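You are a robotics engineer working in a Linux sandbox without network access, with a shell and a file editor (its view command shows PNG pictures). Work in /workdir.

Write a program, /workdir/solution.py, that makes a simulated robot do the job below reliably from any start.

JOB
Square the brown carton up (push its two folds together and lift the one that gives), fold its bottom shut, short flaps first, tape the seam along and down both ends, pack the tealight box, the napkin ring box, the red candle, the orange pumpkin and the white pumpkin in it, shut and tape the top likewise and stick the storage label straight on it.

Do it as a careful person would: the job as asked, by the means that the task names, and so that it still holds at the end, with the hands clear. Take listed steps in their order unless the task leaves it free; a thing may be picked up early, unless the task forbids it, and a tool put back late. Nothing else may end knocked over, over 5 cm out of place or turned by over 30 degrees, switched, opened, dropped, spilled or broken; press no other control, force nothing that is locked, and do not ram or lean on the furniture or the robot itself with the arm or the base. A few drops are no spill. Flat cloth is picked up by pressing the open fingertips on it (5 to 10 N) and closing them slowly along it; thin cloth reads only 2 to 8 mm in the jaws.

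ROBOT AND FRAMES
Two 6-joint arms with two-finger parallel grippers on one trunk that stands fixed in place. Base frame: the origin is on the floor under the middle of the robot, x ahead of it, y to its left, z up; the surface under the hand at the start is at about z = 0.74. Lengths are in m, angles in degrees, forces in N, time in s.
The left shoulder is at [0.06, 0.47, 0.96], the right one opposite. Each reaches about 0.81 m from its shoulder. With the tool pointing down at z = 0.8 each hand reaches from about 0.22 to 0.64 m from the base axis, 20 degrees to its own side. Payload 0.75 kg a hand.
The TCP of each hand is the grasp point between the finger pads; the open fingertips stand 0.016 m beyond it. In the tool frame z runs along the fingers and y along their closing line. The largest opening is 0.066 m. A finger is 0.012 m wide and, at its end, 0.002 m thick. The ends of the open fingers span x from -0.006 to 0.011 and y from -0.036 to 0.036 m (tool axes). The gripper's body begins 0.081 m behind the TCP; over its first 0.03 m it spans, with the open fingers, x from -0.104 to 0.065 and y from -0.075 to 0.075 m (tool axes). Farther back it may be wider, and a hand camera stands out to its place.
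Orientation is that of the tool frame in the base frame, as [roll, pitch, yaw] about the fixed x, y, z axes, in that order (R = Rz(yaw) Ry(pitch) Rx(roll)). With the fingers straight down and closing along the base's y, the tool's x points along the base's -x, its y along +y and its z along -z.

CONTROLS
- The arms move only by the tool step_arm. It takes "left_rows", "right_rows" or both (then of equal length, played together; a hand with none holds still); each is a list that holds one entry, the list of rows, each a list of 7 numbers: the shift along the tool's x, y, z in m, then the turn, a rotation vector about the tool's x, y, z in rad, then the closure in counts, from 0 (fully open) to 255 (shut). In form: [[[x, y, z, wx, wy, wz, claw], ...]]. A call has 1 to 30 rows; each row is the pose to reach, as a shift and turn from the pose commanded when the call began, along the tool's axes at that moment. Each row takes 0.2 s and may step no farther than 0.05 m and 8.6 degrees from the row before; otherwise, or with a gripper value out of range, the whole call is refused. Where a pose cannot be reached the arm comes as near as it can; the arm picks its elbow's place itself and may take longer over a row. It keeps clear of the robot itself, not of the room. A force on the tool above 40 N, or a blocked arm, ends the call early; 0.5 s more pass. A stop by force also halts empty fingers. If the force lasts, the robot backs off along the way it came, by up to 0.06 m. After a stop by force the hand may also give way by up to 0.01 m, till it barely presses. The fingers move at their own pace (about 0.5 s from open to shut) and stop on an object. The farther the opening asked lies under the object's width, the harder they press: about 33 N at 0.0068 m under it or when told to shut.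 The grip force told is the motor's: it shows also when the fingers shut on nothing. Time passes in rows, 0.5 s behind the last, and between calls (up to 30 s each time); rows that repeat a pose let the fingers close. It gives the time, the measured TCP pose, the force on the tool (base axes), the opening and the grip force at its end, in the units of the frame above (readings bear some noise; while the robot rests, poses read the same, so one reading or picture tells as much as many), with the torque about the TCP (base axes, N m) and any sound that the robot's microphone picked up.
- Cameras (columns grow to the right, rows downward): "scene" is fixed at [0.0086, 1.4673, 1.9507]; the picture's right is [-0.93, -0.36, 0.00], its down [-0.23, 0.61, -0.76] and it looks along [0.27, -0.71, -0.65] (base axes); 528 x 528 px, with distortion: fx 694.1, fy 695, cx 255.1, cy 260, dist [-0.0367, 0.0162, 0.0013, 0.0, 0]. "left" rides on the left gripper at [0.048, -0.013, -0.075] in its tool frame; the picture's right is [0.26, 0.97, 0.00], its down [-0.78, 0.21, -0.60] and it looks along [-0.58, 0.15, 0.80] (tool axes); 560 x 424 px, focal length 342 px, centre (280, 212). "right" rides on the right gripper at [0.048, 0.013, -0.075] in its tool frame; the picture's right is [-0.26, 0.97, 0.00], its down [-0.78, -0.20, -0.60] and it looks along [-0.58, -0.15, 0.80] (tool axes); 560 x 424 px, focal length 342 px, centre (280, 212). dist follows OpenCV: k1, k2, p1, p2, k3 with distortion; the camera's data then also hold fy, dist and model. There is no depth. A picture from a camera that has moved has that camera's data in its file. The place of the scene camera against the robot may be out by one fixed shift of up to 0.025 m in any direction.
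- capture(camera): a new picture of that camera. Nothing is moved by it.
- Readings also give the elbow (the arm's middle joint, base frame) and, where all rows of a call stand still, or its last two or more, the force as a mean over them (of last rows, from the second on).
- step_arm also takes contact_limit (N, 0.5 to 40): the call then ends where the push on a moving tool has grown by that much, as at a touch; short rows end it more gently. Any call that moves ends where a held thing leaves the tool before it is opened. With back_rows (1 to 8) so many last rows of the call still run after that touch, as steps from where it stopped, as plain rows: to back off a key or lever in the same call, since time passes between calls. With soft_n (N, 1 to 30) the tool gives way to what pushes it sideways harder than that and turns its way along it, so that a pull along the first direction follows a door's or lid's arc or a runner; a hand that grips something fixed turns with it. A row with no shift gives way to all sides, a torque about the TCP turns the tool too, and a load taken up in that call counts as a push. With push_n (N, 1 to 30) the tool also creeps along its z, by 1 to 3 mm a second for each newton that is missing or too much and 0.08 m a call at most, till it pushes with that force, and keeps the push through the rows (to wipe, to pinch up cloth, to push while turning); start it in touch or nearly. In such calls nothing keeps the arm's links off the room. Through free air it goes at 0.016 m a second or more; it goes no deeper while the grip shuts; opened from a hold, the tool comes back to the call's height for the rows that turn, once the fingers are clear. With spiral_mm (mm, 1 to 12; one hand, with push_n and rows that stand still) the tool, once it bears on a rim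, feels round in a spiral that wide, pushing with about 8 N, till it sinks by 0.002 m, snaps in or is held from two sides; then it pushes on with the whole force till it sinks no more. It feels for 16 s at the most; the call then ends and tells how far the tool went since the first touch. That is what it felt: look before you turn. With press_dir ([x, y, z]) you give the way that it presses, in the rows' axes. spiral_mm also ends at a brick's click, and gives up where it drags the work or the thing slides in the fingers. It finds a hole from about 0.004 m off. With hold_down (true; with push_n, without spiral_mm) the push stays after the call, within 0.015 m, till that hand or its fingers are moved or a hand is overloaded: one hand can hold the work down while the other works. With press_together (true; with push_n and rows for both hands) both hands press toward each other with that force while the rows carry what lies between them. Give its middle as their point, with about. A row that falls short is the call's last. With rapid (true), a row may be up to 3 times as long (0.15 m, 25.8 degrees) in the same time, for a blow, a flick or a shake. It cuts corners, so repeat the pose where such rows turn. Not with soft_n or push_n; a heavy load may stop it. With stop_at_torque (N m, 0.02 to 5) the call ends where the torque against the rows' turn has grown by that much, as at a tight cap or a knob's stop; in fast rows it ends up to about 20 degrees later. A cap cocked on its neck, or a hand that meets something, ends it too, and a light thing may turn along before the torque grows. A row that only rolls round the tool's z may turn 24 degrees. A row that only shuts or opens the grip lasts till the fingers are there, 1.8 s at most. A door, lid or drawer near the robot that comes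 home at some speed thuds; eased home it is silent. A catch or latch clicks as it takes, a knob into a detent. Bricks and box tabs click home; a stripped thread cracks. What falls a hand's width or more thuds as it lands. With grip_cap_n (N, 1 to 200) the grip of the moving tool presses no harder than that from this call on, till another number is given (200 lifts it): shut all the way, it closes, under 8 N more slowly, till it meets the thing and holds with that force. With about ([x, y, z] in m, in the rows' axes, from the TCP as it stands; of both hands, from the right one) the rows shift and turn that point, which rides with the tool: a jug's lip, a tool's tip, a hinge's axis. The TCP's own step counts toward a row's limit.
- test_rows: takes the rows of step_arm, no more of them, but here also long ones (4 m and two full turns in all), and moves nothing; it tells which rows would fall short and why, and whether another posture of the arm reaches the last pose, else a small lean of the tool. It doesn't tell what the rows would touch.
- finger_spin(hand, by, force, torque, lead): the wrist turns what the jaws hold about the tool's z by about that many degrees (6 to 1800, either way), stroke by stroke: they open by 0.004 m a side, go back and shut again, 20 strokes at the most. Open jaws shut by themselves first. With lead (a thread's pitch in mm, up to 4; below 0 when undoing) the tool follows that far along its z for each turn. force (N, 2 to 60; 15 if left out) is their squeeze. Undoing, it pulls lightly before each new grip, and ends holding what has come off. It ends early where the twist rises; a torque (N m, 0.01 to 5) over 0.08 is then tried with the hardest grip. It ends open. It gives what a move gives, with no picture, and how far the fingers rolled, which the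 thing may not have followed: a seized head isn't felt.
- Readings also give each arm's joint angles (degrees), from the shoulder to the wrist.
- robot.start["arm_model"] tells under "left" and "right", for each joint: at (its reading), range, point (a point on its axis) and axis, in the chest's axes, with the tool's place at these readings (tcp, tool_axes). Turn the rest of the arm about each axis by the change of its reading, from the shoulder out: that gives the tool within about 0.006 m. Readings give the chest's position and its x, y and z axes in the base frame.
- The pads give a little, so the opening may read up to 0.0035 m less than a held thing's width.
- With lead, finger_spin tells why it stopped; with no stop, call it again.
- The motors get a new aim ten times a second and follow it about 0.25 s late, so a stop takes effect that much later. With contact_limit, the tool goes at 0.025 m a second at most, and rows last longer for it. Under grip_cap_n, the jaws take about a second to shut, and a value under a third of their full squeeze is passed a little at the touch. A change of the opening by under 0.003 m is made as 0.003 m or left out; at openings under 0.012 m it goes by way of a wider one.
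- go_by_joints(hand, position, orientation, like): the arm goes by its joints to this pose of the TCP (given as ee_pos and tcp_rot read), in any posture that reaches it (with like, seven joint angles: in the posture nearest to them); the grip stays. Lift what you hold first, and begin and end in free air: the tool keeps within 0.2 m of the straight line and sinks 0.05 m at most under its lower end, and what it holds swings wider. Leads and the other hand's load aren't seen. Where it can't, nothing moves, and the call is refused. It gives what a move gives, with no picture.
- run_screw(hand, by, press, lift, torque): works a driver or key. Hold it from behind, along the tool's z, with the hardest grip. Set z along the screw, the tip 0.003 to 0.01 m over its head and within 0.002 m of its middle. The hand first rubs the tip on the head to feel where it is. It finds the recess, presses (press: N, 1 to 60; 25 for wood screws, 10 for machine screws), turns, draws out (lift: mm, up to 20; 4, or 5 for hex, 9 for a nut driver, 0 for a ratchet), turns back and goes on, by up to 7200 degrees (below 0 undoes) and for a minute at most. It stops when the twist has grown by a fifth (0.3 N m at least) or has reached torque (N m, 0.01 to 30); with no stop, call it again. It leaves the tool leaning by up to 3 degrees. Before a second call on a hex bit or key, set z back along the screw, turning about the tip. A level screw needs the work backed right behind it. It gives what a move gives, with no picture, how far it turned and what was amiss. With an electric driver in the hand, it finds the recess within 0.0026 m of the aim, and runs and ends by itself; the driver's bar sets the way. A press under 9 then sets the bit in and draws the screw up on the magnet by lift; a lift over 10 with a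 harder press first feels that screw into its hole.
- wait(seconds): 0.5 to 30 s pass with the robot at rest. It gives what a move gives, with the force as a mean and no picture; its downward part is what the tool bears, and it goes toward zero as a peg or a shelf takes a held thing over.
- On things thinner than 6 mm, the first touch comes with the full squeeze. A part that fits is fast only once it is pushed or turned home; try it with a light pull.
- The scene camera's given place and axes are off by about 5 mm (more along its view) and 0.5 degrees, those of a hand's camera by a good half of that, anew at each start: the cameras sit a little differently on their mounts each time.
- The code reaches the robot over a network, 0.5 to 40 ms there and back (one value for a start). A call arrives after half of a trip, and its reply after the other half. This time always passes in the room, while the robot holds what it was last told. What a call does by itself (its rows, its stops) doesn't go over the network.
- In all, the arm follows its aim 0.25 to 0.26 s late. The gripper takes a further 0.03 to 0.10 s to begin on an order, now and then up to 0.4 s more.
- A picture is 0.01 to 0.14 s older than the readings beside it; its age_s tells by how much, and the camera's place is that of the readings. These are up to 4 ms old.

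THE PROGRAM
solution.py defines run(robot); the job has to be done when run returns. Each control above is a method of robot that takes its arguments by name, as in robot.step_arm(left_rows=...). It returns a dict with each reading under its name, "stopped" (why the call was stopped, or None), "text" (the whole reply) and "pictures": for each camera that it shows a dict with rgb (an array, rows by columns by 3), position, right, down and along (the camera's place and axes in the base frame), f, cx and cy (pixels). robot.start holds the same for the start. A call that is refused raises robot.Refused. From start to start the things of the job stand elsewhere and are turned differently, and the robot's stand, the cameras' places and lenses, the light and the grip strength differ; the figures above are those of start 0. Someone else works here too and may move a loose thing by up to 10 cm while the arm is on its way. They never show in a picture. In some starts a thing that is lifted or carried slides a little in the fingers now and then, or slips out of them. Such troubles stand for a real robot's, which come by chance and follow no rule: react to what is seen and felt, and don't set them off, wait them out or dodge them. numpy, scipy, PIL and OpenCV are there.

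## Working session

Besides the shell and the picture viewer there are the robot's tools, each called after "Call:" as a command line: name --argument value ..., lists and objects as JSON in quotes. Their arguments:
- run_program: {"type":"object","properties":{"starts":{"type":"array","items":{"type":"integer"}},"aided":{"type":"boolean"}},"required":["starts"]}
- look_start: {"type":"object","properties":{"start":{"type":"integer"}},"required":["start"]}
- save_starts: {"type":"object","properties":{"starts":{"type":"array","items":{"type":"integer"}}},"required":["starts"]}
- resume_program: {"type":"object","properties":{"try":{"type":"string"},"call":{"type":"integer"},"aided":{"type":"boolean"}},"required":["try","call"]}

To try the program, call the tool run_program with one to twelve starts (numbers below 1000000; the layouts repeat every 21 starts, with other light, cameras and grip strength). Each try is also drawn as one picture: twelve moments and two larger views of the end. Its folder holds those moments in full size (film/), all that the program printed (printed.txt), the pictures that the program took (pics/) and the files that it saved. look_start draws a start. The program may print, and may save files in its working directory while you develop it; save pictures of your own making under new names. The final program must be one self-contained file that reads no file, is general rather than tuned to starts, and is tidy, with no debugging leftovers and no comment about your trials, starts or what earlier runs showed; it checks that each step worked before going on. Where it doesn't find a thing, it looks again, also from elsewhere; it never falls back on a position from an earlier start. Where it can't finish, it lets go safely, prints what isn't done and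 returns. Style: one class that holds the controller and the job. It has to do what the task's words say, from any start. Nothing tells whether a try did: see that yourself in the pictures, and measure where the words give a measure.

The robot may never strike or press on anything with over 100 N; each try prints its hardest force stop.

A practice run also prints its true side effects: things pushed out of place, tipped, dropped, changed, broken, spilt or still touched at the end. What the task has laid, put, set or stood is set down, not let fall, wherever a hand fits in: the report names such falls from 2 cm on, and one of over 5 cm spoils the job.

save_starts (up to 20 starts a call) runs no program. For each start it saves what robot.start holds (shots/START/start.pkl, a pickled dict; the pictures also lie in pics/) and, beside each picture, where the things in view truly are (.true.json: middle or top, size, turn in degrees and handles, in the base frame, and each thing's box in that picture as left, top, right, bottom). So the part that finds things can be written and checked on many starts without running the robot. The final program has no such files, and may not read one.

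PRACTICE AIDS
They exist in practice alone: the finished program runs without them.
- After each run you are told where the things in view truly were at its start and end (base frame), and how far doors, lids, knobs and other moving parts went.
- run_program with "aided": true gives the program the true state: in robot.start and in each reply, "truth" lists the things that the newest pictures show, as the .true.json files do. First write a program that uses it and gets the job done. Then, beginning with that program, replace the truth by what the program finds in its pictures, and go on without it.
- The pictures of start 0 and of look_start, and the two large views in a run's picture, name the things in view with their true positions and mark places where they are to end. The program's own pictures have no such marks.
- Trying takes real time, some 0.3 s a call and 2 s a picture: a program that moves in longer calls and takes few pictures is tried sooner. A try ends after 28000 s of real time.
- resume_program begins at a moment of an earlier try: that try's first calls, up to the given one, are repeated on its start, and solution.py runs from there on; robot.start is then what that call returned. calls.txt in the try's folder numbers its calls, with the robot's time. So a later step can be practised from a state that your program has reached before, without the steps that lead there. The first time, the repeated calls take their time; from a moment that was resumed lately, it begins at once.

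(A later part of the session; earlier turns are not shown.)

```bash
cd /workdir && cat src/00_head.py src/10_ctrl.py
```

```text
"""Erect, tape, pack, close and label a carton with two arms."""
import itertools
import re
from types import SimpleNamespace

import cv2
import numpy as np
from scipy import ndimage
from scipy.spatial.transform import Rotation

HANDS = ("left", "right")
SIDE = {"left": -1.0, "right": 1.0}
OTHER = {"left": "right", "right": "left"}
TABLE = 0.74
X, Y, Z = np.eye(3)

# The arms: links, joint ranges and how their soft servos trail a command.
SHOULDER = {"left": np.array([0.06, 0.47, 0.96]), "right": np.array([0.06, -0.47, 0.96])}
UPPER_ARM = np.array([0.0595, 0.0, 0.3])
FOREARM = 0.3
WRIST_TO_TCP = 0.1997
TIP = 0.016
JOINT_RANGE = np.radians([[-175, 175], [-104, 70], [2, 178], [-175, 175], [-105, 126], [-175, 175]])
STIFFNESS = np.array([43.0, 265.0, 227.0, 78.0, 37.0, 10.4])
SAG_PER_NM = np.radians([0.0, 0.149, 0.156, 0.65, 0.3, 2.8])
FRICTION = np.radians([0.1, 0.116, 0.42, 0.12, 0.19, 0.2])
FRICTION_PER_NM = np.radians([0.0, 0.093, 0.0, 0.0, 0.0, 0.0])
SWEEP = np.array([1.0, 1.0, 1.0, 0.3, 0.3, 0.1])
MOST_LAG = 0.047
MOST_LIFT = 11.2
ROW_TIME = 0.2
OPEN, SHUT = 0, 255

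# The hand behind its fingers, as blocks in the tool frame: rail, two cameras and wrist.
HAND_BLOCKS = [((-0.02, -0.077, -0.095), (0.02, 0.077, -0.07)), ((0.02, -0.03, -0.1), (0.065, 0.03, -0.07)),
               ((-0.115, -0.03, -0.135), (-0.02, 0.03, -0.088)), ((-0.04, -0.04, -0.23), (0.04, 0.04, -0.095))]

# The carton: from its middle to the long and short walls and to their creases; its flaps and card.
HALF = (0.087, 0.122)
CREASE = (0.056, 0.052)
FLAP = 0.0855
CARD = 0.004
FLOOR = 0.008
TOP, END = CREASE[0] + CARD / 2, HALF[1] + CARD / 2

# The folds of the flat carton, from the middle of its lower long wall, and the spots of the hands that bear on them.
FOLD = {"left": 0.12, "right": -0.29}
FOLD_TIP = {"left": np.array([-0.005, 0.0, TIP]), "right": np.array([0.002, -0.012, TIP])}
FOLD_JAWS = {"left": 0.066, "right": 0.024}
FINGER_BACK = np.array([0.002, 0.015, TIP - 0.03])

# Where the carton best stands; for each kind of work, the hand that has to reach farthest, the place about the
# carton's foot to which it takes its wrist, and how far from the shoulder that may be, and how much this matters.
WORK_PLACE = np.array([0.38, -0.02])
FAR_WRISTS = {"packing": ("left", (0, 0.03, 0.3), 0.572, 2.5), "folding": ("right", (0.01, -0.35, 0.14), 0.575, 1),
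              "taping": ("right", (-0.2, 0.29, 0.3), 0.545, 1)}

# Shares of a model's edges that are found in the pictures when it fits well, and at the least.
GOOD_FIT, FAIR_FIT = 0.46, 0.41

# Joint angles (degrees) at which a hand rests, without and with the gun, and from which it looks over the table.
REST, GUN_REST = (10, -15, 105, 0, 90, 10), (42, -9, 106, 77, -30, -75)
SURVEY = [(20, 5, 95, 0, 95, 20), (0, 15, 100, 65, 75, 20), (25, 30, 50, 50, 70, 105), (45, 10, 65, 10, 85, 140),
          (45, 10, 90, -25, 115, -35), (30, 25, 60, -35, 100, -55), (50, 15, 80, -55, 55, -100),
          (35, -10, 120, -50, 75, -80), (35, -15, 105, 5, 105, -10)]

TRIES = 4


class Unfinished(Exception):
    """A step of the job could not be done."""


def closure(width):
    """The gripper's counts for an opening."""
    return 255 * (1 - width / 0.066)


def unit(v):
    v = np.asarray(v, float)
    return v / np.linalg.norm(v, axis=-1, keepdims=True)


def turn(axis, degrees):
    """Rotation matrix about an axis."""
    return cv2.Rodrigues(np.asarray(axis, float) * np.radians(degrees))[0]


def pose(position=(0, 0, 0), rotation=None):
    out = np.eye(4)
    out[:3, 3] = position
    if rotation is not None:
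        out[:3, :3] = rotation
    return out


def inverse(frame):
    return pose(-frame[:3, :3].T @ frame[:3, 3], frame[:3, :3].T)


def apply(frame, points):
    return np.asarray(points, float) @ frame[:3, :3].T + frame[:3, 3]


def rotvec(rotation):
    return Rotation.from_matrix(rotation).as_rotvec()


def blend(a, b, share):
    """The pose a share of the way from a to b."""
    swing = cv2.Rodrigues(rotvec(a[:3, :3].T @ b[:3, :3]) * share)[0]
    return pose(a[:3, 3] + share * (b[:3, 3] - a[:3, 3]), a[:3, :3] @ swing)


def gap(a, b):
    """Distance (m) and angle (degrees) between two poses."""
    return (np.linalg.norm(a[:3, 3] - b[:3, 3]),
            np.degrees(np.linalg.norm(rotvec(a[:3, :3].T @ b[:3, :3]))))


def aim(along, jaws):
    """Tool rotation with the fingers along one direction and closing as nearly as can be along another."""
    z = unit(along)
    x = unit(np.cross(jaws, z))
    return np.column_stack([x, np.cross(z, x), z])


def at_tip(point, rotation, tip=TIP * Z):
    """Tool pose that puts the middle between the fingertips, or another spot of the tool, at a point."""
    return pose(np.asarray(point, float) - rotation @ tip, rotation)


def arm_chain(hand, q):
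    """Points and axes of the six joints, and the tool's pose."""
    s, deg = SIDE[hand], np.degrees(q)
    r1 = turn(Z, s * deg[0])
    r2 = r1 @ turn(Y, deg[1])
    r3 = r2 @ turn(Y, deg[2])
    r4 = r3 @ turn(Z, s * deg[3])
    r5 = r4 @ turn(Y, deg[4])
    shoulder = SHOULDER[hand]
    elbow = shoulder + r2 @ UPPER_ARM
    wrist = elbow + FOREARM * r3[:, 2]
    points = np.array([shoulder, shoulder, elbow, wrist, wrist, wrist])
    axes = np.array([s * Z, r1[:, 1], r1[:, 1], s * r3[:, 2], r4[:, 1], s * r5[:, 2]])
    return points, axes, pose(wrist + WRIST_TO_TCP * r5[:, 2], r5 @ turn(Z, s * deg[5]))


def arm_postures(hand, tool):
    """The two sets of joint angles that give a tool pose, and how far inside its reach the wrist is."""
    s = SIDE[hand]
    w = tool[:3, 3] - WRIST_TO_TCP * tool[:3, 2] - SHOULDER[hand]
    upper, crook = np.linalg.norm(UPPER_ARM), np.arctan2(UPPER_ARM[0], UPPER_ARM[2])
    bend = np.arccos(np.clip((w @ w - upper ** 2 - FOREARM ** 2) / (2 * upper * FOREARM), -1, 1))
    q1 = np.arctan2(w[1], w[0])
    q2 = (np.arctan2(np.hypot(w[0], w[1]), w[2]) - crook
          - np.arctan2(FOREARM * np.sin(bend), upper + FOREARM * np.cos(bend)))
    q3 = bend + crook
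    rest = (turn(Z, np.degrees(q1)) @ turn(Y, np.degrees(q2 + q3))).T @ tool[:3, :3]
    postures = []
    for flip in (1, -1):
        q4 = np.arctan2(flip * rest[1, 2], flip * rest[0, 2])
        q5 = flip * np.arccos(np.clip(rest[2, 2], -1, 1))
        roll = (turn(Z, np.degrees(q4)) @ turn(Y, np.degrees(q5))).T @ rest
        postures.append(np.array([s * q1, q2, q3, s * q4, q5, s * np.arctan2(roll[1, 0], roll[0, 0])]))
    return postures, upper + FOREARM - np.linalg.norm(w)


def nearest_posture(hand, tool, near):
    postures, spare = arm_postures(hand, tool)
    return min(postures, key=lambda q: np.abs(q - near).sum()), spare


def in_range(q, margin=0.0):
    return bool((q > JOINT_RANGE[:, 0] + margin).all() and (q < JOINT_RANGE[:, 1] - margin).all())


def stages(route, pace):
    """Postures in even steps along a route of postures, without its first."""
    steps = []
    for start, end in zip(route, route[1:]):
        change = np.abs(end - start)
        count = max(change.sum() / 0.33, change @ [0.6, 0.6, 0.4, 0.15, 0.2, 0.0] / 0.08) / pace
        steps += list(np.linspace(start, end, int(count) + 2)[1:])
    return steps


def levers(hand, q, point):
    """How a point of the tool moves with each joint."""
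    points, axes, tool = arm_chain(hand, q)
    return np.cross(axes, apply(tool, point) - points)


def weight_torques(hand, q, load=None):
    """Torque of the links' weight, and of a load (mass, place in the tool frame), at each joint."""
    points, axes, tool = arm_chain(hand, q)
    masses = [(0.79, points[1] + 0.69 * (points[2] - points[1]), 2),
              (0.73, points[2] + 0.625 * (points[3] - points[2]), 3),
              (0.75, apply(tool, [-0.008, 0.0, -0.105]), 6)]
    if load is not None:
        masses.append((load[0], apply(tool, load[1]), 6))
    torques = np.zeros(6)
    for mass, place, joints in masses:
        lever = place - points[:joints]
        torques[:joints] += 9.81 * mass * (axes[:joints, 1] * lever[:, 0] - axes[:joints, 0] * lever[:, 1])
    return torques


def camera_mount(hand):
    """Nominal pose of a hand's camera in its tool frame."""
    s = SIDE[hand]
    return pose([0.048, 0.0136 * s, -0.0748], aim([-0.5768, -0.1525 * s, 0.8025], [-0.7757, -0.2057 * s, -0.5966]))


def small_motion(shift, swing):
    return pose(shift, cv2.Rodrigues(np.asarray(swing, float))[0])


def robust_step(misses, x, width):
    """One step of a fit of values x, each expected within about one of zero, that discounts misses beyond a width."""
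    miss = misses(x)
    slope = np.column_stack([(misses(x + 1e-3 * e) - miss) / 1e-3 for e in np.eye(len(x))])
    weight = 0.5 / (1 + (miss / width) ** 2) ** 2 / width ** 2
    doubt = np.linalg.inv(slope.T @ (slope * weight[:, None]) + np.eye(len(x)))
    return x - doubt @ (slope.T @ (weight * miss) + x), doubt


def project(view, points):
    """Pixels at which points show in a view, and their depths."""
    local = apply(inverse(view.frame), points)
    depth = local[..., 2]
    flat = local[..., :2] / np.maximum(depth, 1e-3)[..., None]
    return flat * view.f + view.centre, depth


def sight(view, pixels):
    """Unit rays through pixels, in the camera's axes."""
    flat = (np.asarray(pixels, float) - view.centre) / view.f
    return unit(np.concatenate([flat, np.ones_like(flat[..., :1])], axis=-1))


def block_points(low, high, step=0.008):
    """Points all over the faces of an upright block."""
    grid = np.stack(np.meshgrid(*[np.linspace(a, b, int(np.ceil((b - a) / step)) + 1) for a, b in zip(low, high)]), -1)
    grid = grid.reshape(-1, 3)
    return grid[(np.isclose(grid, low) | np.isclose(grid, high)).any(1)]


def block(frame, low, high):
    """A solid: the frame at its middle and its half sizes."""
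    low, high = np.asarray(low, float), np.asarray(high, float)
    return frame @ pose((low + high) / 2), (high - low) / 2


def clearance(points, solids, enough=0.05):
    """Least distance from points to solids, up to what is enough; below zero where a point lies inside one.

    A solid with only two half sizes is an upright cylinder.
    """
    least = enough
    low, high = points.min(0), points.max(0)
    for frame, half in solids:
        if np.linalg.norm(np.clip(frame[:3, 3], low, high) - frame[:3, 3]) > np.linalg.norm(half) + max(least, 0):
            continue
        local = (points - frame[:3, 3]) @ frame[:3, :3]
        if len(half) == 2:
            local = np.column_stack([np.hypot(local[:, 0], local[:, 1]), local[:, 2]])
        beyond = np.abs(local) - half
        beyond = beyond[(beyond < least).all(1)]
        if len(beyond):
            least = min(least, (np.linalg.norm(np.maximum(beyond, 0), axis=1) + np.minimum(beyond.max(1), 0)).min())
    return least


def finger_points(width):
    """Points on the two tapering fingers, in the tool frame."""
    back, across, outer, side = np.reshape(np.meshgrid(np.arange(0, 0.088, 0.007), (-1, 0, 1), (0, 1), (-1, 1)), (4, -1))
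    wide, thick = np.interp(back, [0, 0.056], [0.006, 0.027]), np.interp(back, [0, 0.056], [0.003, 0.025])
    return np.column_stack([0.002 + across * wide, side * (width / 2 + outer * thick), TIP - back])


HAND_POINTS = np.vstack([block_points(low, high, 0.016) for low, high in HAND_BLOCKS])


def carton_at(frame, skew=0.0, upper=(0, 0, 0, 0), lower=(0, 0, 0, 0)):
    """A state of the carton: y runs along its seam, z toward its upper flaps, and sides count from +x round z."""
    return SimpleNamespace(frame=frame, skew=skew, upper=np.array(upper, float), lower=np.array(lower, float))


def altered(record, **changes):
    return SimpleNamespace(**{**vars(record), **changes})


def lying_carton(floor, opening):
    """The carton lying on a long wall, whose middle is floor, and opened by so many degrees."""
    middle = CARD * Z + turn(X, 90 - opening) @ Z * (HALF[0] - CARD / 2)
    return carton_at(floor @ pose(middle, turn(Y, -90)), opening - 90)


def wall_frame(carton, side):
    """Frame in the middle of a wall, with x out of it."""
    inner = turn(Z, 90 * side + carton.skew * (1 - side % 2)) @ X * (HALF[side % 2] - CARD / 2)
    return carton.frame @ pose(inner, turn(Z, 90 * side + carton.skew * (side % 2))) @ pose(X * CARD / 2)


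def flap_frame(carton, side, angle, end=1):
    """Frame on a flap's crease, with z along the flap and x out of its outer face."""
    return wall_frame(carton, side) @ pose(rotation=turn(X, 90 - 90 * end)) @ pose(CREASE[side % 2] * Z, turn(Y, -angle))


def carton_solids(carton):
    """The four walls, four upper and four lower flaps."""
    sizes = [np.array([CARD / 2, HALF[1 - side % 2] - CARD / 2, CREASE[side % 2]]) for side in range(4)]
    solids = [(wall_frame(carton, side), size) for side, size in enumerate(sizes)]
    for end, angles in ((1, carton.upper), (-1, carton.lower)):
        solids += [(flap_frame(carton, side, angle, end) @ pose(Z * FLAP / 2), np.array([CARD / 2, sizes[side][1] - 0.002, FLAP / 2]))
                   for side, angle in enumerate(angles)]
    return solids


def hidden(eye, points, solids):
    """Which points are hidden from an eye by solids."""
    out = np.zeros(len(points), bool)
    for frame, half in solids:
        start, way = apply(inverse(frame), eye), (points - eye) @ frame[:3, :3] + 1e-12
        shares = np.sort([(half - 0.0003 - start) / way, (0.0003 - half - start) / way], axis=0)
        out |= np.maximum(shares[0].max(1), 0) < np.minimum(shares[1].min(1), 1)
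    return out


def along_lines(vertices, lines, step):
    """Spots at even steps along lines between vertices: the line of each, and its share of the way."""
    counts = np.round(np.linalg.norm(vertices[lines[:, 0]] - vertices[lines[:, 1]], axis=1) / step).astype(int)
    return np.repeat(lines, counts, axis=0), np.concatenate([(np.arange(count) + 0.5) / count for count in counts])[:, None]


def corners(low, high):
    return np.array(list(itertools.product(*zip(low, high))))


def lathe(profile, middle=(0, 0)):
    """Points on a round body, given by radii and heights."""
    return np.array([(middle[0] + radius * np.cos(a), middle[1] + radius * np.sin(a), height)
                     for radius, height in profile for a in np.arange(24) * np.pi / 12])


FOOTPRINT = block_points([-0.09, -0.125, 0.03], [0.09, 0.125, 0.03], 0.02)
BLOCK_EDGES = np.array([(k, k | bit) for k in range(8) for bit in (1, 2, 4) if not k & bit])

# Colours against the table's, in logs: red over green, blue over green, and green from darkest to lightest.
COLOURS = {"wood": [(0.02, -0.04, -1.2, 0.4), (-0.07, 0.1, -1.2, 0.5), (0.1, -0.13, -1.2, -0.1), (0.18, -0.13, -1.5, -0.4),
                    (-0.15, 0.17, 0.0, 0.5), (-0.12, 0.27, 0.1, 0.6)],
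           "other": [(0.2, 0.2, -1.0, 0.1), (-0.28, 0.43, -3.0, -0.4), (-0.05, 0.28, -3.0, -1.0)],
           "green": [(-0.95, 0.08, -0.6, 0.3), (-0.7, 0.15, -1.2, 0.5), (-0.5, 0.0, -1.8, -0.3)],
           "blue": [(-0.62, 0.86, -1.2, 0.3), (-0.48, 0.7, -0.5, 0.5), (-0.36, 0.7, -1.8, -0.7)],
< truncated lines 356-385 >
...= np.array([0.014, 0.033, 0.052])
TAPE_SPOTS = [*[(np.array([0, -END, z]), -Y) for z in (0.008, 0.028, 0.048)],
              *[(np.array([0, y, TOP]), Z) for y in np.linspace(-0.109, 0.109, 12)],
              *[(np.array([0, END, z]), Y) for z in (0.048, 0.028, 0.008)]]

# Between which openings the jaws hold a thing.
HELD_WIDTH, ITEM_WIDTH = {GUN: (0.017, 0.027), LABEL: (-0.002, 0.004)}, (0.034, 0.06)

# How well a thing's colours have to match its shape, at the least.
LEAST_MATCH = {GUN: 0.9, LABEL: 0.15, "white pumpkin": 0.25}


def thing_solids(name, frame):
    """Solids round a loose thing."""
    solids = []
    for _, points in SHAPES[name]:
        middle, half = block(frame, points.min(0), points.max(0))
        solids.append((middle, half if len(points) == 8 else half[1:]))
    if name == GUN:
        solids[1] = block(frame, [0.17, -0.03, -0.028], [0.225, 0.02, 0.025])
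        solids.append((frame @ pose([0.236, -0.026, 0]), np.array([0.021, 0.028])))
    return solids


class CartonPacker:
    """Drives the two arms through the job."""

    def __init__(self, robot):
        self.robot = robot
        self.dice = np.random.default_rng(0)
        self.things = {}
        self.fixtures = [block(np.eye(4), [-0.3, -0.6, 0], [0.17, 0.6, 0.835])]
        self.fixtures += [(pose(shoulder - 0.06 * Z), np.array([0.09, 0.11])) for shoulder in SHOULDER.values()]
        self.heard = ""
        self.carton = None
        self.guesses = []
        self.packed = {}
        self.gun_place = None
        self.gun_out = False
        self.taped = False
        self.label_aside = None
        self.bare = np.ones(len(TAPE_SPOTS), bool)
        self.troubles = 0
        self.table_edge = 0.2
        self.arms = {}
        for hand in HANDS:
            q = np.radians(np.delete(robot.start[f"{hand}_joint angles"], 2))
            self.arms[hand] = SimpleNamespace(
                read=q, goal=q, asked=q, sent=None, lean=np.zeros(6), trim=np.zeros(6), claw=OPEN, load=None,
                push=np.zeros(3), point=TIP * Z, holds=None, grip=None, wood=None,
                offsets=np.zeros(6), base=np.eye(4), mount=camera_mount(hand), width=0.066, force=np.zeros(3))
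        self.note(robot.start)

    # ---------------------------------------------------------------- the controller

    def note(self, reply):
        """Take over the readings of a reply."""
        self.reply = reply
        self.heard += " ".join(line for line in reply["text"].splitlines() if line.startswith("heard"))
        for hand, arm in self.arms.items():
            rotation = Rotation.from_euler("xyz", reply[f"{hand}_tcp_rot"], degrees=True).as_matrix()
            told = np.radians(np.delete(reply[f"{hand}_joint angles"], 2))
            fine = nearest_posture(hand, pose(reply[f"{hand}_ee_pos"], rotation), told)[0]
            arm.read = fine if np.abs(fine - told).max() < 0.004 else told
            arm.width = reply[f"{hand}_width"]
            arm.force = np.array(reply[f"{hand}_force"])
        return reply

    def tool_at(self, hand, q):
        """True pose of the tool at these joint readings."""
        arm = self.arms[hand]
        return arm.base @ arm_chain(hand, q + arm.offsets)[2]

    def tool(self, hand):
        return self.tool_at(hand, self.arms[hand].read)

    def goal(self, hand):
        return self.tool_at(hand, self.arms[hand].goal)

    def postures(self, hand, tool, margin=0.03):
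        """Joint readings at which the tool truly has a pose."""
        arm = self.arms[hand]
        postures, spare = arm_postures(hand, inverse(arm.base) @ tool)
        return [q - arm.offsets for q in postures if spare > margin / 5 and in_range(q - arm.offsets, margin)]

    def posture(self, hand, tool, near, margin=0.01):
        """Joint readings, close to given ones, at which the tool has a pose.

        The tool may lean a little aside: where the wrist is nearly straight, so that the forearm need not spin round,
        and where the shoulder cannot raise the arm.
        """
        arm = self.arms[hand]
        wanted, last = inverse(arm.base) @ tool, near + arm.offsets
        q, spare = nearest_posture(hand, wanted, last)
        free = np.ones(6)
        play = np.arcsin(min(1, np.interp(abs(q[4]), [0.2, 0.42], [0.15, 0]) / (abs(q[4]) + 1e-6)))
        if play:
            q, free[3] = q + np.clip((last - q)[3], -play, play) * np.array([0, 0, 0, 1, 0, -1]), 0
        if q[1] < last[1] and self.stalls(hand, near):
            q[1], free[1] = last[1], 0
        for _ in range(0 if free.all() else 5):
            _, axes, now = arm_chain(hand, q)
            miss = np.r_[apply(wanted, arm.point) - apply(now, arm.point), 0.01 * rotvec(wanted[:3, :3] @ now[:3, :3].T)]
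            q += np.linalg.lstsq(np.hstack([levers(hand, q, arm.point), 0.01 * axes]).T * free, miss, rcond=None)[0]
        if spare < margin / 5 or not in_range(q - arm.offsets, margin):
            raise Unfinished(f"the {hand} hand cannot reach {np.round(tool[:3, 3], 3)}")
        return q - arm.offsets

    def stalls(self, hand, q):
        """Whether an arm and its load are stretched too far out for the shoulder to raise them."""
        return self.arms[hand].load is not None and weight_torques(hand, q, self.arms[hand].load)[1] > MOST_LIFT

    def command(self, hand, q):
        """The pose to ask for so that the soft joints, with their sag and friction, arrive at q."""
        arm = self.arms[hand]
        arm.lean = np.clip(arm.lean + (q - arm.goal) / np.radians(0.08), -1, 1)
        arm.goal = q
        torques = weight_torques(hand, q, arm.load)
        lead = (FRICTION + FRICTION_PER_NM * np.abs(torques)) * arm.lean - SAG_PER_NM * torques
        strain = levers(hand, q, arm.point) @ arm.push / STIFFNESS
        lead += strain / max(1, np.linalg.norm(strain @ levers(hand, q, TIP * Z)) / MOST_LAG)
        arm.asked = q + lead + arm.trim
        return arm_chain(hand, arm.asked)[2]

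    def jump(self, hand, q):
        """Go to a posture by an absolute command, which also pins down what the robot was last told."""
        arm = self.arms[hand]
        asked = self.command(hand, q)
        self.note(self.robot.go_by_joints(
            hand=hand, position=asked[:3, 3].tolist(), like=np.degrees(np.insert(q, 2, 0)).tolist(),
            orientation=Rotation.from_matrix(asked[:3, :3]).as_euler("xyz", degrees=True).tolist()))
        arm.sent = asked

    def play(self, tracks, pushes=None, jolts=2, **options):
        """Run joint tracks (hand -> postures, one a row) together.

        pushes gives the forces that hands are to exert by the last row, and from then on.
        jolts is how often the move is taken up again after a stop by force at a hand that pushes on purpose.
        """
        count = max(len(track) for track in tracks.values())
        ramps = {hand: np.linspace(arm.push, (pushes or {}).get(hand, arm.push), count + 1)[1:] for hand, arm in self.arms.items()}
        steps = {hand: np.pad(tracks.get(hand, [arm.goal]), ((0, count), (0, 0)), "edge")[:count] for hand, arm in self.arms.items()}
        for first in range(0, count, 30):
            rows = {f"{hand}_rows": [self.rows(hand, steps[hand][first:first + 30], ramps[hand][first:])] for hand in tracks}
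            reply = self.note(self.robot.step_arm(**rows, rapid=True, **options))
            short = re.findall(r"(left|right) hand out of reach", reply["text"])
            if reply["stopped"] or any(np.abs(self.arms[hand].read - self.arms[hand].goal).max() > 0.6 for hand in short):
                self.relax()
                jolt = re.search(r"row (\d+) \((left|right) hand\): the force", reply["stopped"] or "")
                if not (jolts and jolt and ramps[jolt[2]].any()):
                    raise Unfinished(f"a move fell short: {reply['stopped'] or 'out of reach'}")
                row = first + int(jolt[1]) - 1
                self.play({hand: np.linspace(arm.goal, steps[hand][row], 5) for hand, arm in self.arms.items()},
                          {hand: ramps[hand][row] * (0.8 if hand == jolt[2] else 1) for hand in HANDS}, jolts - 1)
                return self.play({hand: steps[hand][row:] for hand in tracks}, pushes, jolts - 1, **options)
            for hand in short:
                self.jump(hand, self.arms[hand].goal)

    def rows(self, hand, track, pushes):
        """The rows that lead a hand along a track while it exerts these forces."""
        arm, rows = self.arms[hand], []
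        origin = inverse(arm.sent)
        for q, arm.push in zip(track, pushes):
            arm.sent = self.command(hand, q)
            step = origin @ arm.sent
            rows.append([*step[:3, 3].tolist(), *rotvec(step[:3, :3]).tolist(), arm.claw])
        return rows

    def relax(self):
        """Let both hands stay where they are, without pushing."""
        for hand, arm in self.arms.items():
            arm.goal, arm.lean, arm.push = arm.read, np.zeros(6), np.zeros(3)
            self.jump(hand, arm.read)

    def track(self, starts, paths, speed, spin, margin=0.01):
        """Joint tracks that lead the tools from postures along straight lines through poses, in step with each other."""
        last = {hand: self.tool_at(hand, q) for hand, q in starts.items()}
        tracks = {hand: [q] for hand, q in starts.items()}
        for k in range(max(len(path) for path in paths.values())):
            ends = {hand: path[min(k, len(path) - 1)] for hand, path in paths.items()}
            time = max(np.max(np.divide(gap(last[hand], end), (speed, spin))) for hand, end in ends.items())
            done, shares = 0, list(np.linspace(1, 0, int(time / ROW_TIME - 1e-6) + 1, endpoint=False))
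            while shares:
                row = {hand: self.posture(hand, blend(last[hand], end, shares[-1]), tracks[hand][-1], margin)
                       for hand, end in ends.items()}
                if all(np.abs(q - tracks[hand][-1]).max() < 0.28 for hand, q in row.items()):
                    done = shares.pop()
                    for hand, q in row.items():
                        tracks[hand].append(q)
                elif shares[-1] - done > 1e-4:
                    shares.append((shares[-1] + done) / 2)
                else:
                    raise Unfinished("a wrist cannot follow its way")
            last = ends
        return {hand: track[1:] for hand, track in tracks.items()}

    def move(self, speed=0.15, spin=50, exact=False, pushes=None, **paths):
        """Move hands through true tool poses, as in move(left=pose, right=[pose, pose])."""
        paths = {hand: [path] if isinstance(path, np.ndarray) else list(path) for hand, path in paths.items()}
        self.play(self.track({hand: self.arms[hand].goal for hand in paths}, paths, speed, spin), pushes)
        if exact:
            self.settle(*paths)

    def swing(self, **routes):
        """Move hands through free air by turning their joints evenly from posture to posture."""
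        tracks = {}
        for hand, route in routes.items():
            arm = self.arms[hand]
            arm.trim, arm.push = np.zeros(6), np.zeros(3)
            tracks[hand] = stages([arm.goal, *route], 0.5 if arm.holds else 1.0)
        self.play(tracks)

    def settle(self, *hands, tolerance=0.0015):
        """In free air, trim the command till the tools are where they are meant to be."""
        for _ in range(3):
            off = [hand for hand in hands
                   if gap(self.tool(hand), self.goal(hand))[0] > tolerance and not self.stalls(hand, self.arms[hand].goal)]
            if not off:
                return
            for hand in off:
                arm = self.arms[hand]
                error = arm.goal - arm.read
                arm.trim = arm.trim + np.clip(error, -0.03, 0.03) * np.where(error * arm.lean > 0, 0.9, 0.3)
                arm.lean = np.clip(arm.lean + error / np.radians(0.15), -1, 1)
            self.play({hand: [self.arms[hand].goal] for hand in off})

    def claw(self, rows=3, cap=None, **closures):
        """Set grippers, as in claw(left=SHUT)."""
        for hand, closure in closures.items():
            self.arms[hand].claw = float(closure)
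        options = {} if cap is None else {"grip_cap_n": cap}
        self.play({hand: [self.arms[hand].goal] * rows for hand in closures}, **options)

    def press(self, rows=3, **forces):
        """Change the forces that hands exert where they are, as in press(left=-5 * Z)."""
        self.play({hand: [self.arms[hand].goal] * rows for hand in forces}, forces)

    def feel(self, way, most, *hands):
        """Move hands along a way in small steps, till each is held back by what it touches."""
        def strain(hand):
            return np.array([(self.goal(hand) - self.tool(hand))[:3, 3] @ way, -self.arms[hand].force @ way])

        limits = {hand: strain(hand) + (0.01, 15) for hand in hands}
        for _ in range(int(most / 0.002)):
            before = {hand: strain(hand) for hand in hands}
            self.move(**{hand: self.shifted(hand, 0.002 * way) for hand in hands})
            hands = [hand for hand in hands if (strain(hand) < limits[hand]).all()]
            limits.update({hand: strain(hand) + (0.003, 12) for hand in hands if strain(hand)[0] < before[hand][0] + 0.0008})
            if not hands:
                return
        raise Unfinished(f"the {hands[0]} hand touches nothing")

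    def felt(self, hand):
        """Force on a hand's working point, from how far its joints are pushed off their command."""
        arm = self.arms[hand]
        torques = weight_torques(hand, arm.read, arm.load)
        doubt = FRICTION + FRICTION_PER_NM * np.abs(torques)
        off = (arm.read - arm.asked - SAG_PER_NM * torques) / doubt
        give = levers(hand, arm.read, arm.point) / (STIFFNESS * doubt)[:, None]
        return np.linalg.solve(give.T @ give + np.eye(3) / 15 ** 2, give.T @ off)

    def arm_solids(self, hand, q=None):
        """Blocks round an arm, its hand and what it holds."""
        arm = self.arms[hand]
        joints, _, tool = arm_chain(hand, (arm.read if q is None else q) + arm.offsets)
        links = [block(pose(a, aim(b - a, np.cross(Z, joints[3] - joints[0]))), [-0.035, -0.035, -0.03], [0.035, 0.035, 0.32])
                 for a, b in (joints[1:3], joints[2:4])]
        fingers = [block(tool, [0.002 - wide, -arm.width / 2 - wide, TIP - far], [0.002 + wide, arm.width / 2 + wide, TIP - near])
                   for near, far, wide in ((0, 0.02, 0.01), (0.02, 0.04, 0.018), (0.04, 0.086, 0.026))]
        return links + fingers + [block(tool, *ends) for ends in HAND_BLOCKS] + (
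            thing_solids(arm.holds, tool @ arm.grip) if arm.holds else [])

    def shifted(self, hand, shift):
        return pose(shift) @ self.goal(hand)

    def pause(self, seconds):
        self.note(self.robot.wait(seconds=seconds))

    def tip(self, hand):
        """Where a hand's working point is."""
        return apply(self.tool(hand), self.arms[hand].point)
```

```bash
cd /workdir && cat src/40_carton.py
```

```text
    # ---------------------------------------------------------------- the carton

    def see_carton(self, hands=HANDS, **doubts):
        """Look at the carton from two sides and bring its state up to date, also trying what a trouble may have made of it."""
        def best_of(states, **others):
            return max([self.fit_carton(views, state, **{**doubts, **others}) for state in states], key=lambda fit: fit[1])

        def moved(state, dx, dy, yaw):
            return altered(state, frame=pose(state.frame[:3, 3] + [dx, dy, 0], turn(Z, yaw) @ state.frame[:3, :3]))

        states, shifts = [self.carton, *self.guesses], np.linspace(-0.09, 0.09, 5)
        for bearings in ((-35, 25), (25, -25)):
            views = [self.view_of(hand, self.carton.frame[:3, 3] + 0.02 * Z, bearing, 50, 0.37) for hand, bearing in zip(hands, bearings)]
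            carton, quality = best_of(states)
            for yaw in (0, 18, -18):
                if quality < (FAIR_FIT if yaw else GOOD_FIT):
                    carton, quality = best_of([carton, *[moved(*change, yaw) for change in itertools.product(states, shifts, shifts)]],
                                              shift=0.018, yaw=8)
            for flap in np.eye(4) if self.troubles and np.max(doubts.get("flaps", 5)) > 4 else ():
                carton = best_of([carton, *[altered(carton, upper=np.where(flap, angle, carton.upper)) for angle in range(0, 100, 15)]],
                                 shift=0.002, yaw=0.5, flaps=1 + 5 * flap)[0]
            carton, quality = best_of([carton], shift=0.003, yaw=1)
            self.report_carton(carton, quality, views)
            if quality > FAIR_FIT:
                self.carton, self.guesses = carton, []
                return views
        raise Unfinished("the carton is not as it should be")

    def check_carton(self, *hands):
        """Make sure, from where the hands have got to, that the carton has not been moved meanwhile."""
        self.settle(*hands)
        views = [self.look(hand) for hand in hands]
        carton, quality = self.fit_carton(views, self.carton, 0.006, 1.5, 0, 2)
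        self.say("check", hands, "q%.2f" % quality, (carton.frame - self.carton.frame)[:3, 3].round(3) * 1e3)
        if self.troubles < 2 and (quality < 0.15 or gap(carton.frame, self.carton.frame)[0] > 0.012):
            raise Unfinished("the carton is not where it was")

    def lies(self):
        """Whether the carton lies on its side."""
        return self.carton.frame[2, 2] < 0.5

    def floor(self):
        """Frame on the table under the lower wall of the lying carton."""
        return self.carton.frame @ inverse(lying_carton(np.eye(4), self.carton.skew + 90).frame)

    @staticmethod
    def at_fold(floor, hand, point, lean=0):
        """Pose of a hand at a fold.

        The left bears on it with both fingertips; the right with one, while the other lies on top and sets its height.
        """
        rotation = turn(X, -24 - lean) @ aim(-Z, X) if hand == "left" else turn(X, 12 + lean) @ aim(-Z, Y)
        return floor @ at_tip(point, rotation, FOLD_TIP[hand])

    def plan_folds(self, floor):
        """Where along its folds the hands have most room to take the flat carton: that place, and their plans."""
        def reach_down(hand, along):
            return [self.at_fold(floor, hand, [along, FOLD[hand] - SIDE[hand] * 0.011, height]) for height in (0.1, 0)]

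        found = []
        for along in (0, 0.02, -0.02, 0.04, -0.04):
            plans = {hand: self.best(hand, reach_down, [(hand, along * share)], self.room("table", "carton"), FOLD_JAWS[hand])
                     for hand, share in zip(HANDS, (0.4, 1))}
            if all(plans.values()):
                found.append((min(0.008, *[plan.room for plan in plans.values()]) - abs(along) / 20, plans))
        return max(found, key=lambda entry: entry[0], default=(-1, None))

    def make_room(self):
        """Slide the flat carton a little if there is no room for the fingers beside its folds."""
        floor = self.floor()
        if self.plan_folds(floor)[0] > 0.001:
            return
        outline = block_points([-0.142, FOLD["right"], 0.01], [0.142, FOLD["left"], 0.01], 0.02)
        best = (-np.inf, None)
        for dx, dy, yaw in itertools.product((0, -0.03, 0.03), np.arange(-0.06, 0.061, 0.02), (0, -12, 12)):
            moved = floor @ pose([dx, dy - 0.085, 0], turn(Z, yaw)) @ pose([0, 0.085, 0])
            effort = (np.hypot(dx, dy) + abs(yaw) / 300) / 25
            if (0.008 - effort > best[0] and apply(moved, -0.085 * Y)[0] > self.table_edge + 0.1
                    and clearance(apply(moved, outline), self.room("table", "carton")) > 0.004):
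                best = max(best, (self.plan_folds(moved)[0] - effort, moved), key=lambda entry: entry[0])
        if best[0] < self.plan_folds(floor)[0]:
            return

        def slide(hand, lean):
            spot = np.array([0, -0.085 - 0.14 * SIDE[hand], 0.012])
            jaws = unit(np.cross(apply(inverse(floor), SHOULDER[hand]) - spot, Z))
            touch = at_tip(spot, turn(jaws, -lean) @ aim(-Z, jaws))
            return [pose(0.06 * Z) @ floor @ touch, floor @ touch, best[1] @ touch, pose(0.06 * Z) @ best[1] @ touch]

        paths = {hand: self.begin(hand, slide, [(hand, lean) for lean in (25, 40, 55)], self.room("table", "carton")).path
                 for hand in HANDS}
        for stage, force in ((1, 0), (1, 5), (2, 5), (2, 0), (3, 0)):
            self.move(0.04, pushes={hand: -force * Z for hand in HANDS}, **{hand: paths[hand][stage] for hand in HANDS})
        self.carton = lying_carton(best[1], 2)
        self.see_carton(skew=0, flaps=0)

    def square_up(self):
        """Push the folds together, lift the right one and bend the walls past square, so that they stay so."""
        self.see_carton(skew=3 + 5 * bool(self.guesses), flaps=0)
        opened = self.carton.skew + 90
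        if opened > 70:
            return
        if opened < 8:
            self.make_room()
        floor = self.floor()
        plans = self.plan_folds(floor)[1]
        if not plans:
            raise Unfinished("the carton's folds are out of reach")
        level, inset = {hand: 0.003 for hand in HANDS}, 0.0
        inward = np.clip(floor[1, 3] - 0.02, 0.03, 0.11)

        def place(hand, y, z, lean=0):
            return self.at_fold(floor, hand, [plans[hand].option[1], y + SIDE[hand] * inset, level[hand] + z], lean)

        def beside(out, left, right):
            fold = -0.12 * Y - turn(X, -opened * (opened > 8)) @ [0, 0.17, 0]
            return {"left": place("left", FOLD["left"] + out, left), "right": place("right", fold[1] - out, fold[2] + right)}

        def squeeze(force, down=0.0):
            return {hand: SIDE[hand] * force * floor[:3, 1] - down * (hand == "left") * Z for hand in HANDS}

        def slack():
            meant, found = (np.subtract(*[apply(tool(hand), FOLD_TIP[hand]) for hand in HANDS]) for tool in (self.goal, self.tool))
            return np.linalg.norm(meant @ floor[:3, 1:3]) - np.linalg.norm(found @ floor[:3, 1:3])

        def bend(force, *stations):
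            paths = {hand: [] for hand in HANDS}
            for opening, tilt, corner in stations:
                corner -= np.interp(opening + tilt, [42, 90], [0, inward])
                above = np.interp(opening, [42, 55, 102, 118], [0, 0.005, 0.006, 0.02])
                left = corner * Y + turn(X, tilt) @ [0, 0.24, 0] + above * Z
                right = corner * Y - turn(X, tilt - opening) @ [0, 0.171, 0] + 0.001 * Z
                paths["left"].append(place("left", *left[1:], max(min(tilt / 3, 7), opening - tilt - 59)))
                paths["right"].append(place("right", *right[1:], min(opening / 6, 7) + tilt * 0.95))
            self.move(0.05, pushes=squeeze(force, np.interp(opening, [20, 42, 55], [6, 3, 0])), **paths)
            self.st(f"bend {slack() * 1e3:.0f}")
            if force > 2 and abs(slack()) > 0.014:
                raise Unfinished("the carton's fold " + ("slips from the fingers" if slack() > 0 else "does not give"))

        for hand in HANDS:
            self.arms[hand].point, self.arms[hand].claw = FOLD_TIP[hand], closure(FOLD_JAWS[hand])
            self.travel(hand, plans[hand].posture)
        self.check_carton(*HANDS)
        self.guesses = [lying_carton(floor @ pose(-np.interp(angle, [10, 40], [0, inward]) * Y), angle) for angle in range(2, 90, 14)]
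        self.move(0.08, exact=True, **beside(0.011, 0.014, 0.017))
        feeling = HANDS if opened < 8 else ["left"]
        self.feel(-Z, 0.04, *feeling)
        level.update({hand: self.tip(hand)[2] - floor[2, 3] for hand in feeling})
        self.say("level", level); self.st("felt")
        self.move(0.02, **beside(0.011, 0.002, 0.003))
        self.move(0.02, **beside(0.0, 0.002, 0.003))
        for _ in range(2):
            self.move(0.01, pushes=squeeze(4, 5), **beside(0.0, 0.0, 0.003))
            inset += slack() / 2
            self.st(f"pinch {inset * 1e3:.1f}")
        if inset > 0.014:
            raise Unfinished("the fingers miss the carton's folds")
        for force, opening in ((4, 9), (8, 9), (12, 9), (12, 13), (9, 20), (6, 30), (4, 42)):
            if opening > opened:
                bend(force, *[(opening, 0, -0.12)] * 2)
        bend(3, (max(55, opened), 0, -0.12), (max(62, opened), 10, -0.118), (70, 25, -0.11), (80, 32, -0.1))
        for station in ((90, 40, -0.09), (105, 48, -0.07), (120, 54, -0.05), (132, 59, -0.034)):
            bend(3, station)
        self.pause(7)
        bend(1.5, (125, 50, -0.05), (115, 40, -0.07), (105, 25, -0.09))
        bend(0.5, (97, 10, -0.1), (88, 8, -0.1))
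        self.move(0.05, pushes=squeeze(0), left=self.shifted("left", floor[:3, :3] @ [0, 0.05, 0.07]),
                  right=self.shifted("right", floor[:3, :3] @ [0, -0.08, 0.02]))
        self.claw(1, right=OPEN)
        self.carton = lying_carton(floor @ pose((0.01 - inward) * Y), 88)
        self.see_carton(skew=8, flaps=0)
        if abs(self.carton.skew) > 20:
            raise Unfinished("the carton does not stay square")

    def awkwardness(self, foot, *works):
        """How badly the carton stands on a place for clearing things and for the hands' reach, above all at some kinds of work."""
        beyond = [(np.linalg.norm(apply(foot, wrist) - SHOULDER[hand]) - reach) * (weight if kind in works else 0.1)
                  for kind, (hand, wrist, reach, weight) in FAR_WRISTS.items()]
        beyond += [1.5 * (0.045 - clearance(apply(foot, FOOTPRINT), self.room("table", "carton"))),
                   max(self.table_edge + 0.115, 0.35) - foot[0, 3]]
        yaw = np.degrees(np.arctan2(foot[1, 0], foot[0, 0]))
        return np.linalg.norm([*np.maximum(beyond, 0), (yaw - 35) / 1000, *(WORK_PLACE - foot[:2, 3]) / 30])

    def work_place(self, *works):
        """The best place on the table for the carton to stand on."""
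        def foot(place):
            return pose([*place[:2], TABLE], turn(Z, place[2]))

        best = np.array([*WORK_PLACE, 35])
        for step in (5, 3, 2, 1, 0.5):
            around = best + np.array(list(itertools.product((0, -step, step), repeat=3))) * [0.01, 0.01, 2]
            best = min(around, key=lambda place: self.awkwardness(foot(place), *works))
        self.say("work place", *best, self.awkwardness(foot(best), *works), "".join(w[0] for w in works))
        return foot(best)

    def arrange(self, *works):
        """Move the standing carton if there is a clearly better place for some kinds of work."""
        height = self.carton.frame[2, 3] - TABLE
        place = self.work_place(*works)
        gain = self.awkwardness(pose(-height * Z) @ self.carton.frame, *works) - self.awkwardness(place, *works)
        self.say("gain", works[0], gain)
        if gain > (0.008 if self.troubles else 0.03):
            if self.arms["right"].holds == GUN:
                self.return_gun()
            if self.carry_carton([place @ pose(height * Z, turn(Z, yaw)) for yaw in (0, -4, -8)], (0, -0.025, -0.045), height + 0.012):
                self.see_carton(skew=1, flaps=2)

    def carry_carton(self, ends, asides=(0.02, 0.035, 0.05, 0.005), height=0.195):
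        """Clamp the carton by its end walls and set it down in that one of some poses which leaves the hands most room.

        Tells whether there is room at all. The fingertips meet the walls nearly end on, for only their pads grip card.
        """
        start = self.carton.frame
        higher = pose(max(0, TABLE + 0.088 - start[2, 3]) * Z)

        def way(end):
            lifted, over = [pose((TABLE + height - frame[2, 3]) * Z) @ frame for frame in (start, end)]
            return [start, lifted, blend(lifted, over, 0.5), over, pose(0.012 * Z) @ end, pose(-0.001 * Z) @ end]

        def clamp(hand, end, aside, roll, lean):
            wall = inverse(start) @ higher @ wall_frame(self.carton, 2 + int(SIDE[hand]))
            touch = wall @ at_tip([CARD / 2, SIDE[hand] * aside, 0], turn(X, roll) @ turn(Y, lean) @ aim(-X, Y))
            return [start @ touch @ pose(-0.02 * Z), *[frame @ touch for frame in way(end)], end @ touch @ pose(-0.02 * Z)]

        def choices(hand, end, aside):
            return hand, clamp, list(itertools.product([hand], [end], [aside], range(-180, 180, 15), (9, -5))), self.room("carton")

        best, paths = (-0.02,), {}
        for rank, choice in enumerate(itertools.product(ends, asides)):
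            if best[0] < 0.006 - rank / 8000:
                plans = [self.best(*choices(hand, *choice)) for hand in HANDS]
                best = max(best, (min(plan.room if plan else -1 for plan in plans) - rank / 8000, *choice), key=lambda entry: entry[0])
        if len(best) == 1:
            return False
        end, frames = best[1], way(best[1])

        def squeeze(frame, force):
            return {hand: SIDE[hand] * force * frame[:3, 1] for hand in HANDS}

        for hand in HANDS:
            self.arms[hand].point, self.arms[hand].claw = TIP * Z, OPEN
            paths[hand] = self.begin(*choices(hand, *best[1:])).path
        self.check_carton(*HANDS)
        self.move(0.04, **{hand: paths[hand][1] for hand in HANDS})
        self.guesses = [altered(self.carton, frame=end)]
        self.press(**squeeze(start, 5.5))
        for stage, frame in enumerate(frames[1:], 2):
            self.st("carry")
            if abs(np.linalg.norm(self.tip("left") - self.tip("right")) - 2 * HALF[1] - CARD) > 0.015:
                raise Unfinished("the carton is not between the hands")
            self.move(0.06, 30, pushes=squeeze(frame, 5.5), **{hand: paths[hand][stage] for hand in HANDS})
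        self.carton = self.guesses.pop()
        self.press(**squeeze(end, 0))
        self.move(0.05, **{hand: paths[hand][-1] for hand in HANDS})
        self.st("down")
        return True

    def stand_up(self):
        """Stand the lying carton at the work place with its bottom up."""
        if self.troubles:
            self.see_carton(skew=8, flaps=0)
        place = self.work_place("folding", "taping") @ pose((CREASE[0] + FLAP) * Z)
        if self.lies() and not self.carry_carton([place @ pose(rotation=turn(Z, yaw)) for yaw in (0, -3, -6, -9)]):
            raise Unfinished("the hands have no room to stand the carton up")

    def lay_down(self):
        """Lay the carton on its side again, so that the left hand can take it by a flap."""
        self.see_carton(skew=1, flaps=0)
        if self.lies():
            return
        self.arrange("folding")
        place, things = self.work_place(*FAR_WRISTS), self.room("table", "carton")
        outline = block_points([-0.07, -END, -CREASE[0] - FLAP], [-0.07, END, TOP], 0.02)
        ends = [pose([max(self.table_edge + 0.045, 0.3) + x, place[1, 3] + y, TABLE + HALF[0] + CARD / 2], turn(Z, yaw) @ turn(Y, -90))
                for x, y, yaw in itertools.product((0, 0.03), (0, 0.03, -0.03, 0.06), (16, 22, 28))]
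        if not self.carry_carton([end for end in ends if clearance(apply(end, outline), things) > 0.008
                                  and self.can(*self.ways_upright(pose(0.012 * X) @ end, place))]):
            raise Unfinished("the hands have no room to lay the carton down")

    def ways_upright(self, start, place):
        """The choices for taking the lying carton by its uppermost flap and setting it on a place."""
        flap = flap_frame(carton_at(np.eye(4), self.carton.skew), 0, 0, -1)
        end = place @ pose(TOP * Z, turn(Y, 180))
        over = end @ pose([-0.04, 0, -0.06])
        frames = [start, pose(0.03 * Z) @ blend(start, over, 0.25), over, end @ pose([-0.004, 0, -0.008]), end]

        def pinch(along, slant, jaws):
            grip = flap @ at_tip([0, -along, FLAP - 0.022], turn(X, slant) @ aim(-Z, jaws * X))
            return [start @ grip @ pose(-0.05 * Z), *[frame @ grip for frame in frames], end @ grip @ pose(-0.05 * Z)]

        spots = [(0, 30), (0.03, 33), (0.06, 33), (0.035, 42)]
        return "left", pinch, [(*spot, jaws) for spot in spots for jaws in (-1, 1)], self.room("carton")

    def set_upright(self):
        """Set the lying carton on its taped bottom."""
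        self.see_carton(skew=0, flaps=0)
        if not self.lies():
            return
        place = self.work_place(*FAR_WRISTS)
        path = self.begin(*self.ways_upright(self.carton.frame, place)).path
        self.check_carton("left")
        self.guesses = [carton_at(place @ pose(TOP * Z), lower=(90, 90, 90, 90))]
        self.move(0.06, exact=True, left=path[1])
        self.claw(6, 22, left=SHUT)
        self.st("pinched")
        if self.arms["left"].width < 0.001:
            raise Unfinished("the fingers miss the carton's flap")
        for tool in path[2:-1]:
            self.move(0.06, 30, left=tool)
            self.st("upright")
        self.settle("left")
        self.carton = self.guesses.pop()
        self.claw(3, 200, left=OPEN)
        self.move(left=path[-1])
        self.see_carton(skew=1)

    def fold_short_flaps(self):
        """Fold both short flaps at once, well past level, so that they stay nearly shut."""
        self.see_carton(skew=6)
        self.arrange("folding", "taping")
        square = carton_at(self.carton.frame @ pose(rotation=turn(Z, self.carton.skew / 2)))
        first = self.carton.upper[1::2].min()
        angles = [first - 12, *np.linspace(first, 121, 7)]

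        def flap(hand, angle):
            return flap_frame(square, 2 + int(SIDE[hand]), angle)

        def fold(hand, flattest):
            path = [at_tip(apply(flap(hand, angle), [np.interp(angle, [60, 110], [0.003, 0.0055]), 0, np.interp(angle, [60, 133], [0.06, 0.045])]),
                           flap(hand, 0)[:3, :3] @ turn(Y, np.interp(angle, [95 - flattest, 60, 90, 133], [flattest, 35, 30, 22])) @ aim(-Z, -Y))
                    for angle in angles]
            return [path[0] @ pose(-0.015 * Z), *path, pose(0.1 * Z) @ path[-1] @ pose(rotation=turn(Y, -15))]

        paths = {}
        for hand in HANDS:
            self.arms[hand].point, self.arms[hand].claw = TIP * Z, OPEN
            paths[hand] = self.begin(hand, fold, [(hand, 82), (hand, 76)]).path
        self.check_carton(*HANDS)
        self.move(0.08, exact=True, **{hand: paths[hand][1] for hand in HANDS})
        for stage, angle in enumerate(angles[1:], 2):
            self.move(0.045, pushes={hand: -min((angle - first) / 9, 4) * flap(hand, angle)[:3, 0] for hand in HANDS},
                      **{hand: paths[hand][stage] for hand in HANDS})
            self.st(f"short {angle:.0f}")
        self.pause(9)
        self.move(0.08, pushes={hand: 0 * Z for hand in HANDS}, **{hand: paths[hand][-1] for hand in HANDS})
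        self.carton = carton_at(square.frame, 0, (0, 78, 0, 78), self.carton.lower)
        self.see_carton(flaps=(3, 10, 3, 10))
        if self.carton.upper[1::2].min() < 65:
            raise Unfinished("the short flaps do not stay down")

    def fold_long_flaps(self):
        """Hold the short flaps down with one hand and fold the long ones over them by pressing on their corners."""
        carton = self.carton

        def wedge(lean):
            return [carton.frame @ at_tip([x, 0, CREASE[1] + z], turn(X, lean) @ turn(Y, tilt) @ aim(-Z, Y))
                    for x, z, tilt in ((-0.03, 0.125, -35), (0.002, 0.06, -18), (0.002, 0.03, -12), (0.002, -0.015, -10))]

        def on_corner(hand, side, skew, angle, above=0.0):
            end, aside = -SIDE[hand], -0.002 * side
            corner = apply(inverse(carton.frame) @ flap_frame(carton, side, angle), FLAP * Z) + [aside, 0.118 * end, above + 0.002]
            return carton.frame @ at_tip(corner, turn(Z, skew) @ turn(X, 18 * end) @ aim(-end * Y, -end * Z), FINGER_BACK * [1, end, 1])

        def press(hand, side, skew):
            first = carton.upper[side]
            path = [on_corner(hand, side, skew, *stage) for stage in ((first, 0.04), (first,), (60,), (89,), (70,), (55,), (55, 0.035))]
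            return [*path, path[-1] @ pose(-0.07 * Z)]

        def prepare(hand, side):
            self.arms[hand].claw, self.arms[hand].point = 250, FINGER_BACK * [1, -SIDE[hand], 1]
            plans[hand] = self.begin(hand, press, [(hand, side, skew) for skew in (0, -15, 15, -30, 30)], self.room("carton"), 0)
            self.move(0.08, exact=True, **{hand: on_corner(*plans[hand].option, carton.upper[side], 0.008)})

        def fold(hand, *angles):
            side = plans[hand].option[1]
            for angle in [angle for angle in angles if angle > carton.upper[side] - 8]:
                short = (self.tool(hand) - self.goal(hand))[2, 3]
                force = np.clip(200 * short - self.arms[hand].push[2], 4, 9) + 3 * (angle > 85) if angle > 30 else 5
                self.move(0.035, pushes={hand: -force * Z}, **{hand: on_corner(*plans[hand].option, angle)})
                carton.upper[side] = angle
                self.st(f"long {angle} {force:.1f}")

        def leave(hand):
            self.move(0.06, pushes={hand: 0 * Z}, **{hand: plans[hand].path[-4:-2]})
            self.move(**{hand: plans[hand].path[-2:]})

        leans, plans = [(lean,) for lean in (0, 4, -4)], {}
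        second = "right" if self.best("right", wedge, leans, ()) else "left"
        first = OTHER[second]
        hold = self.begin(second, wedge, leans).path
        self.check_carton(second)
        prepare(first, 0)
        self.move(0.08, exact=True, **{second: hold[1:3]})
        self.move(0.04, **{second: hold[3]})
        fold(first, 0, 15, 30, 45)
        self.move(0.08, **{second: hold[2::-1]})
        fold(first, 56, 67, 78, 89)
        prepare(second, 2)
        fold(second, 0, 15, 30, 36)
        leave(first)
        fold(second, 45, 56, 67, 78, 89)
        self.pause(14)
        leave(second)
        for arm in self.arms.values():
            arm.point, arm.claw = TIP * Z, OPEN
        carton.upper[:] = 52, 88, 52, 88
        self.see_carton(skew=1, flaps=(10, 2, 10, 2))
        if self.carton.upper[::2].min() < 35:
            raise Unfinished("the long flaps do not stay folded")
```

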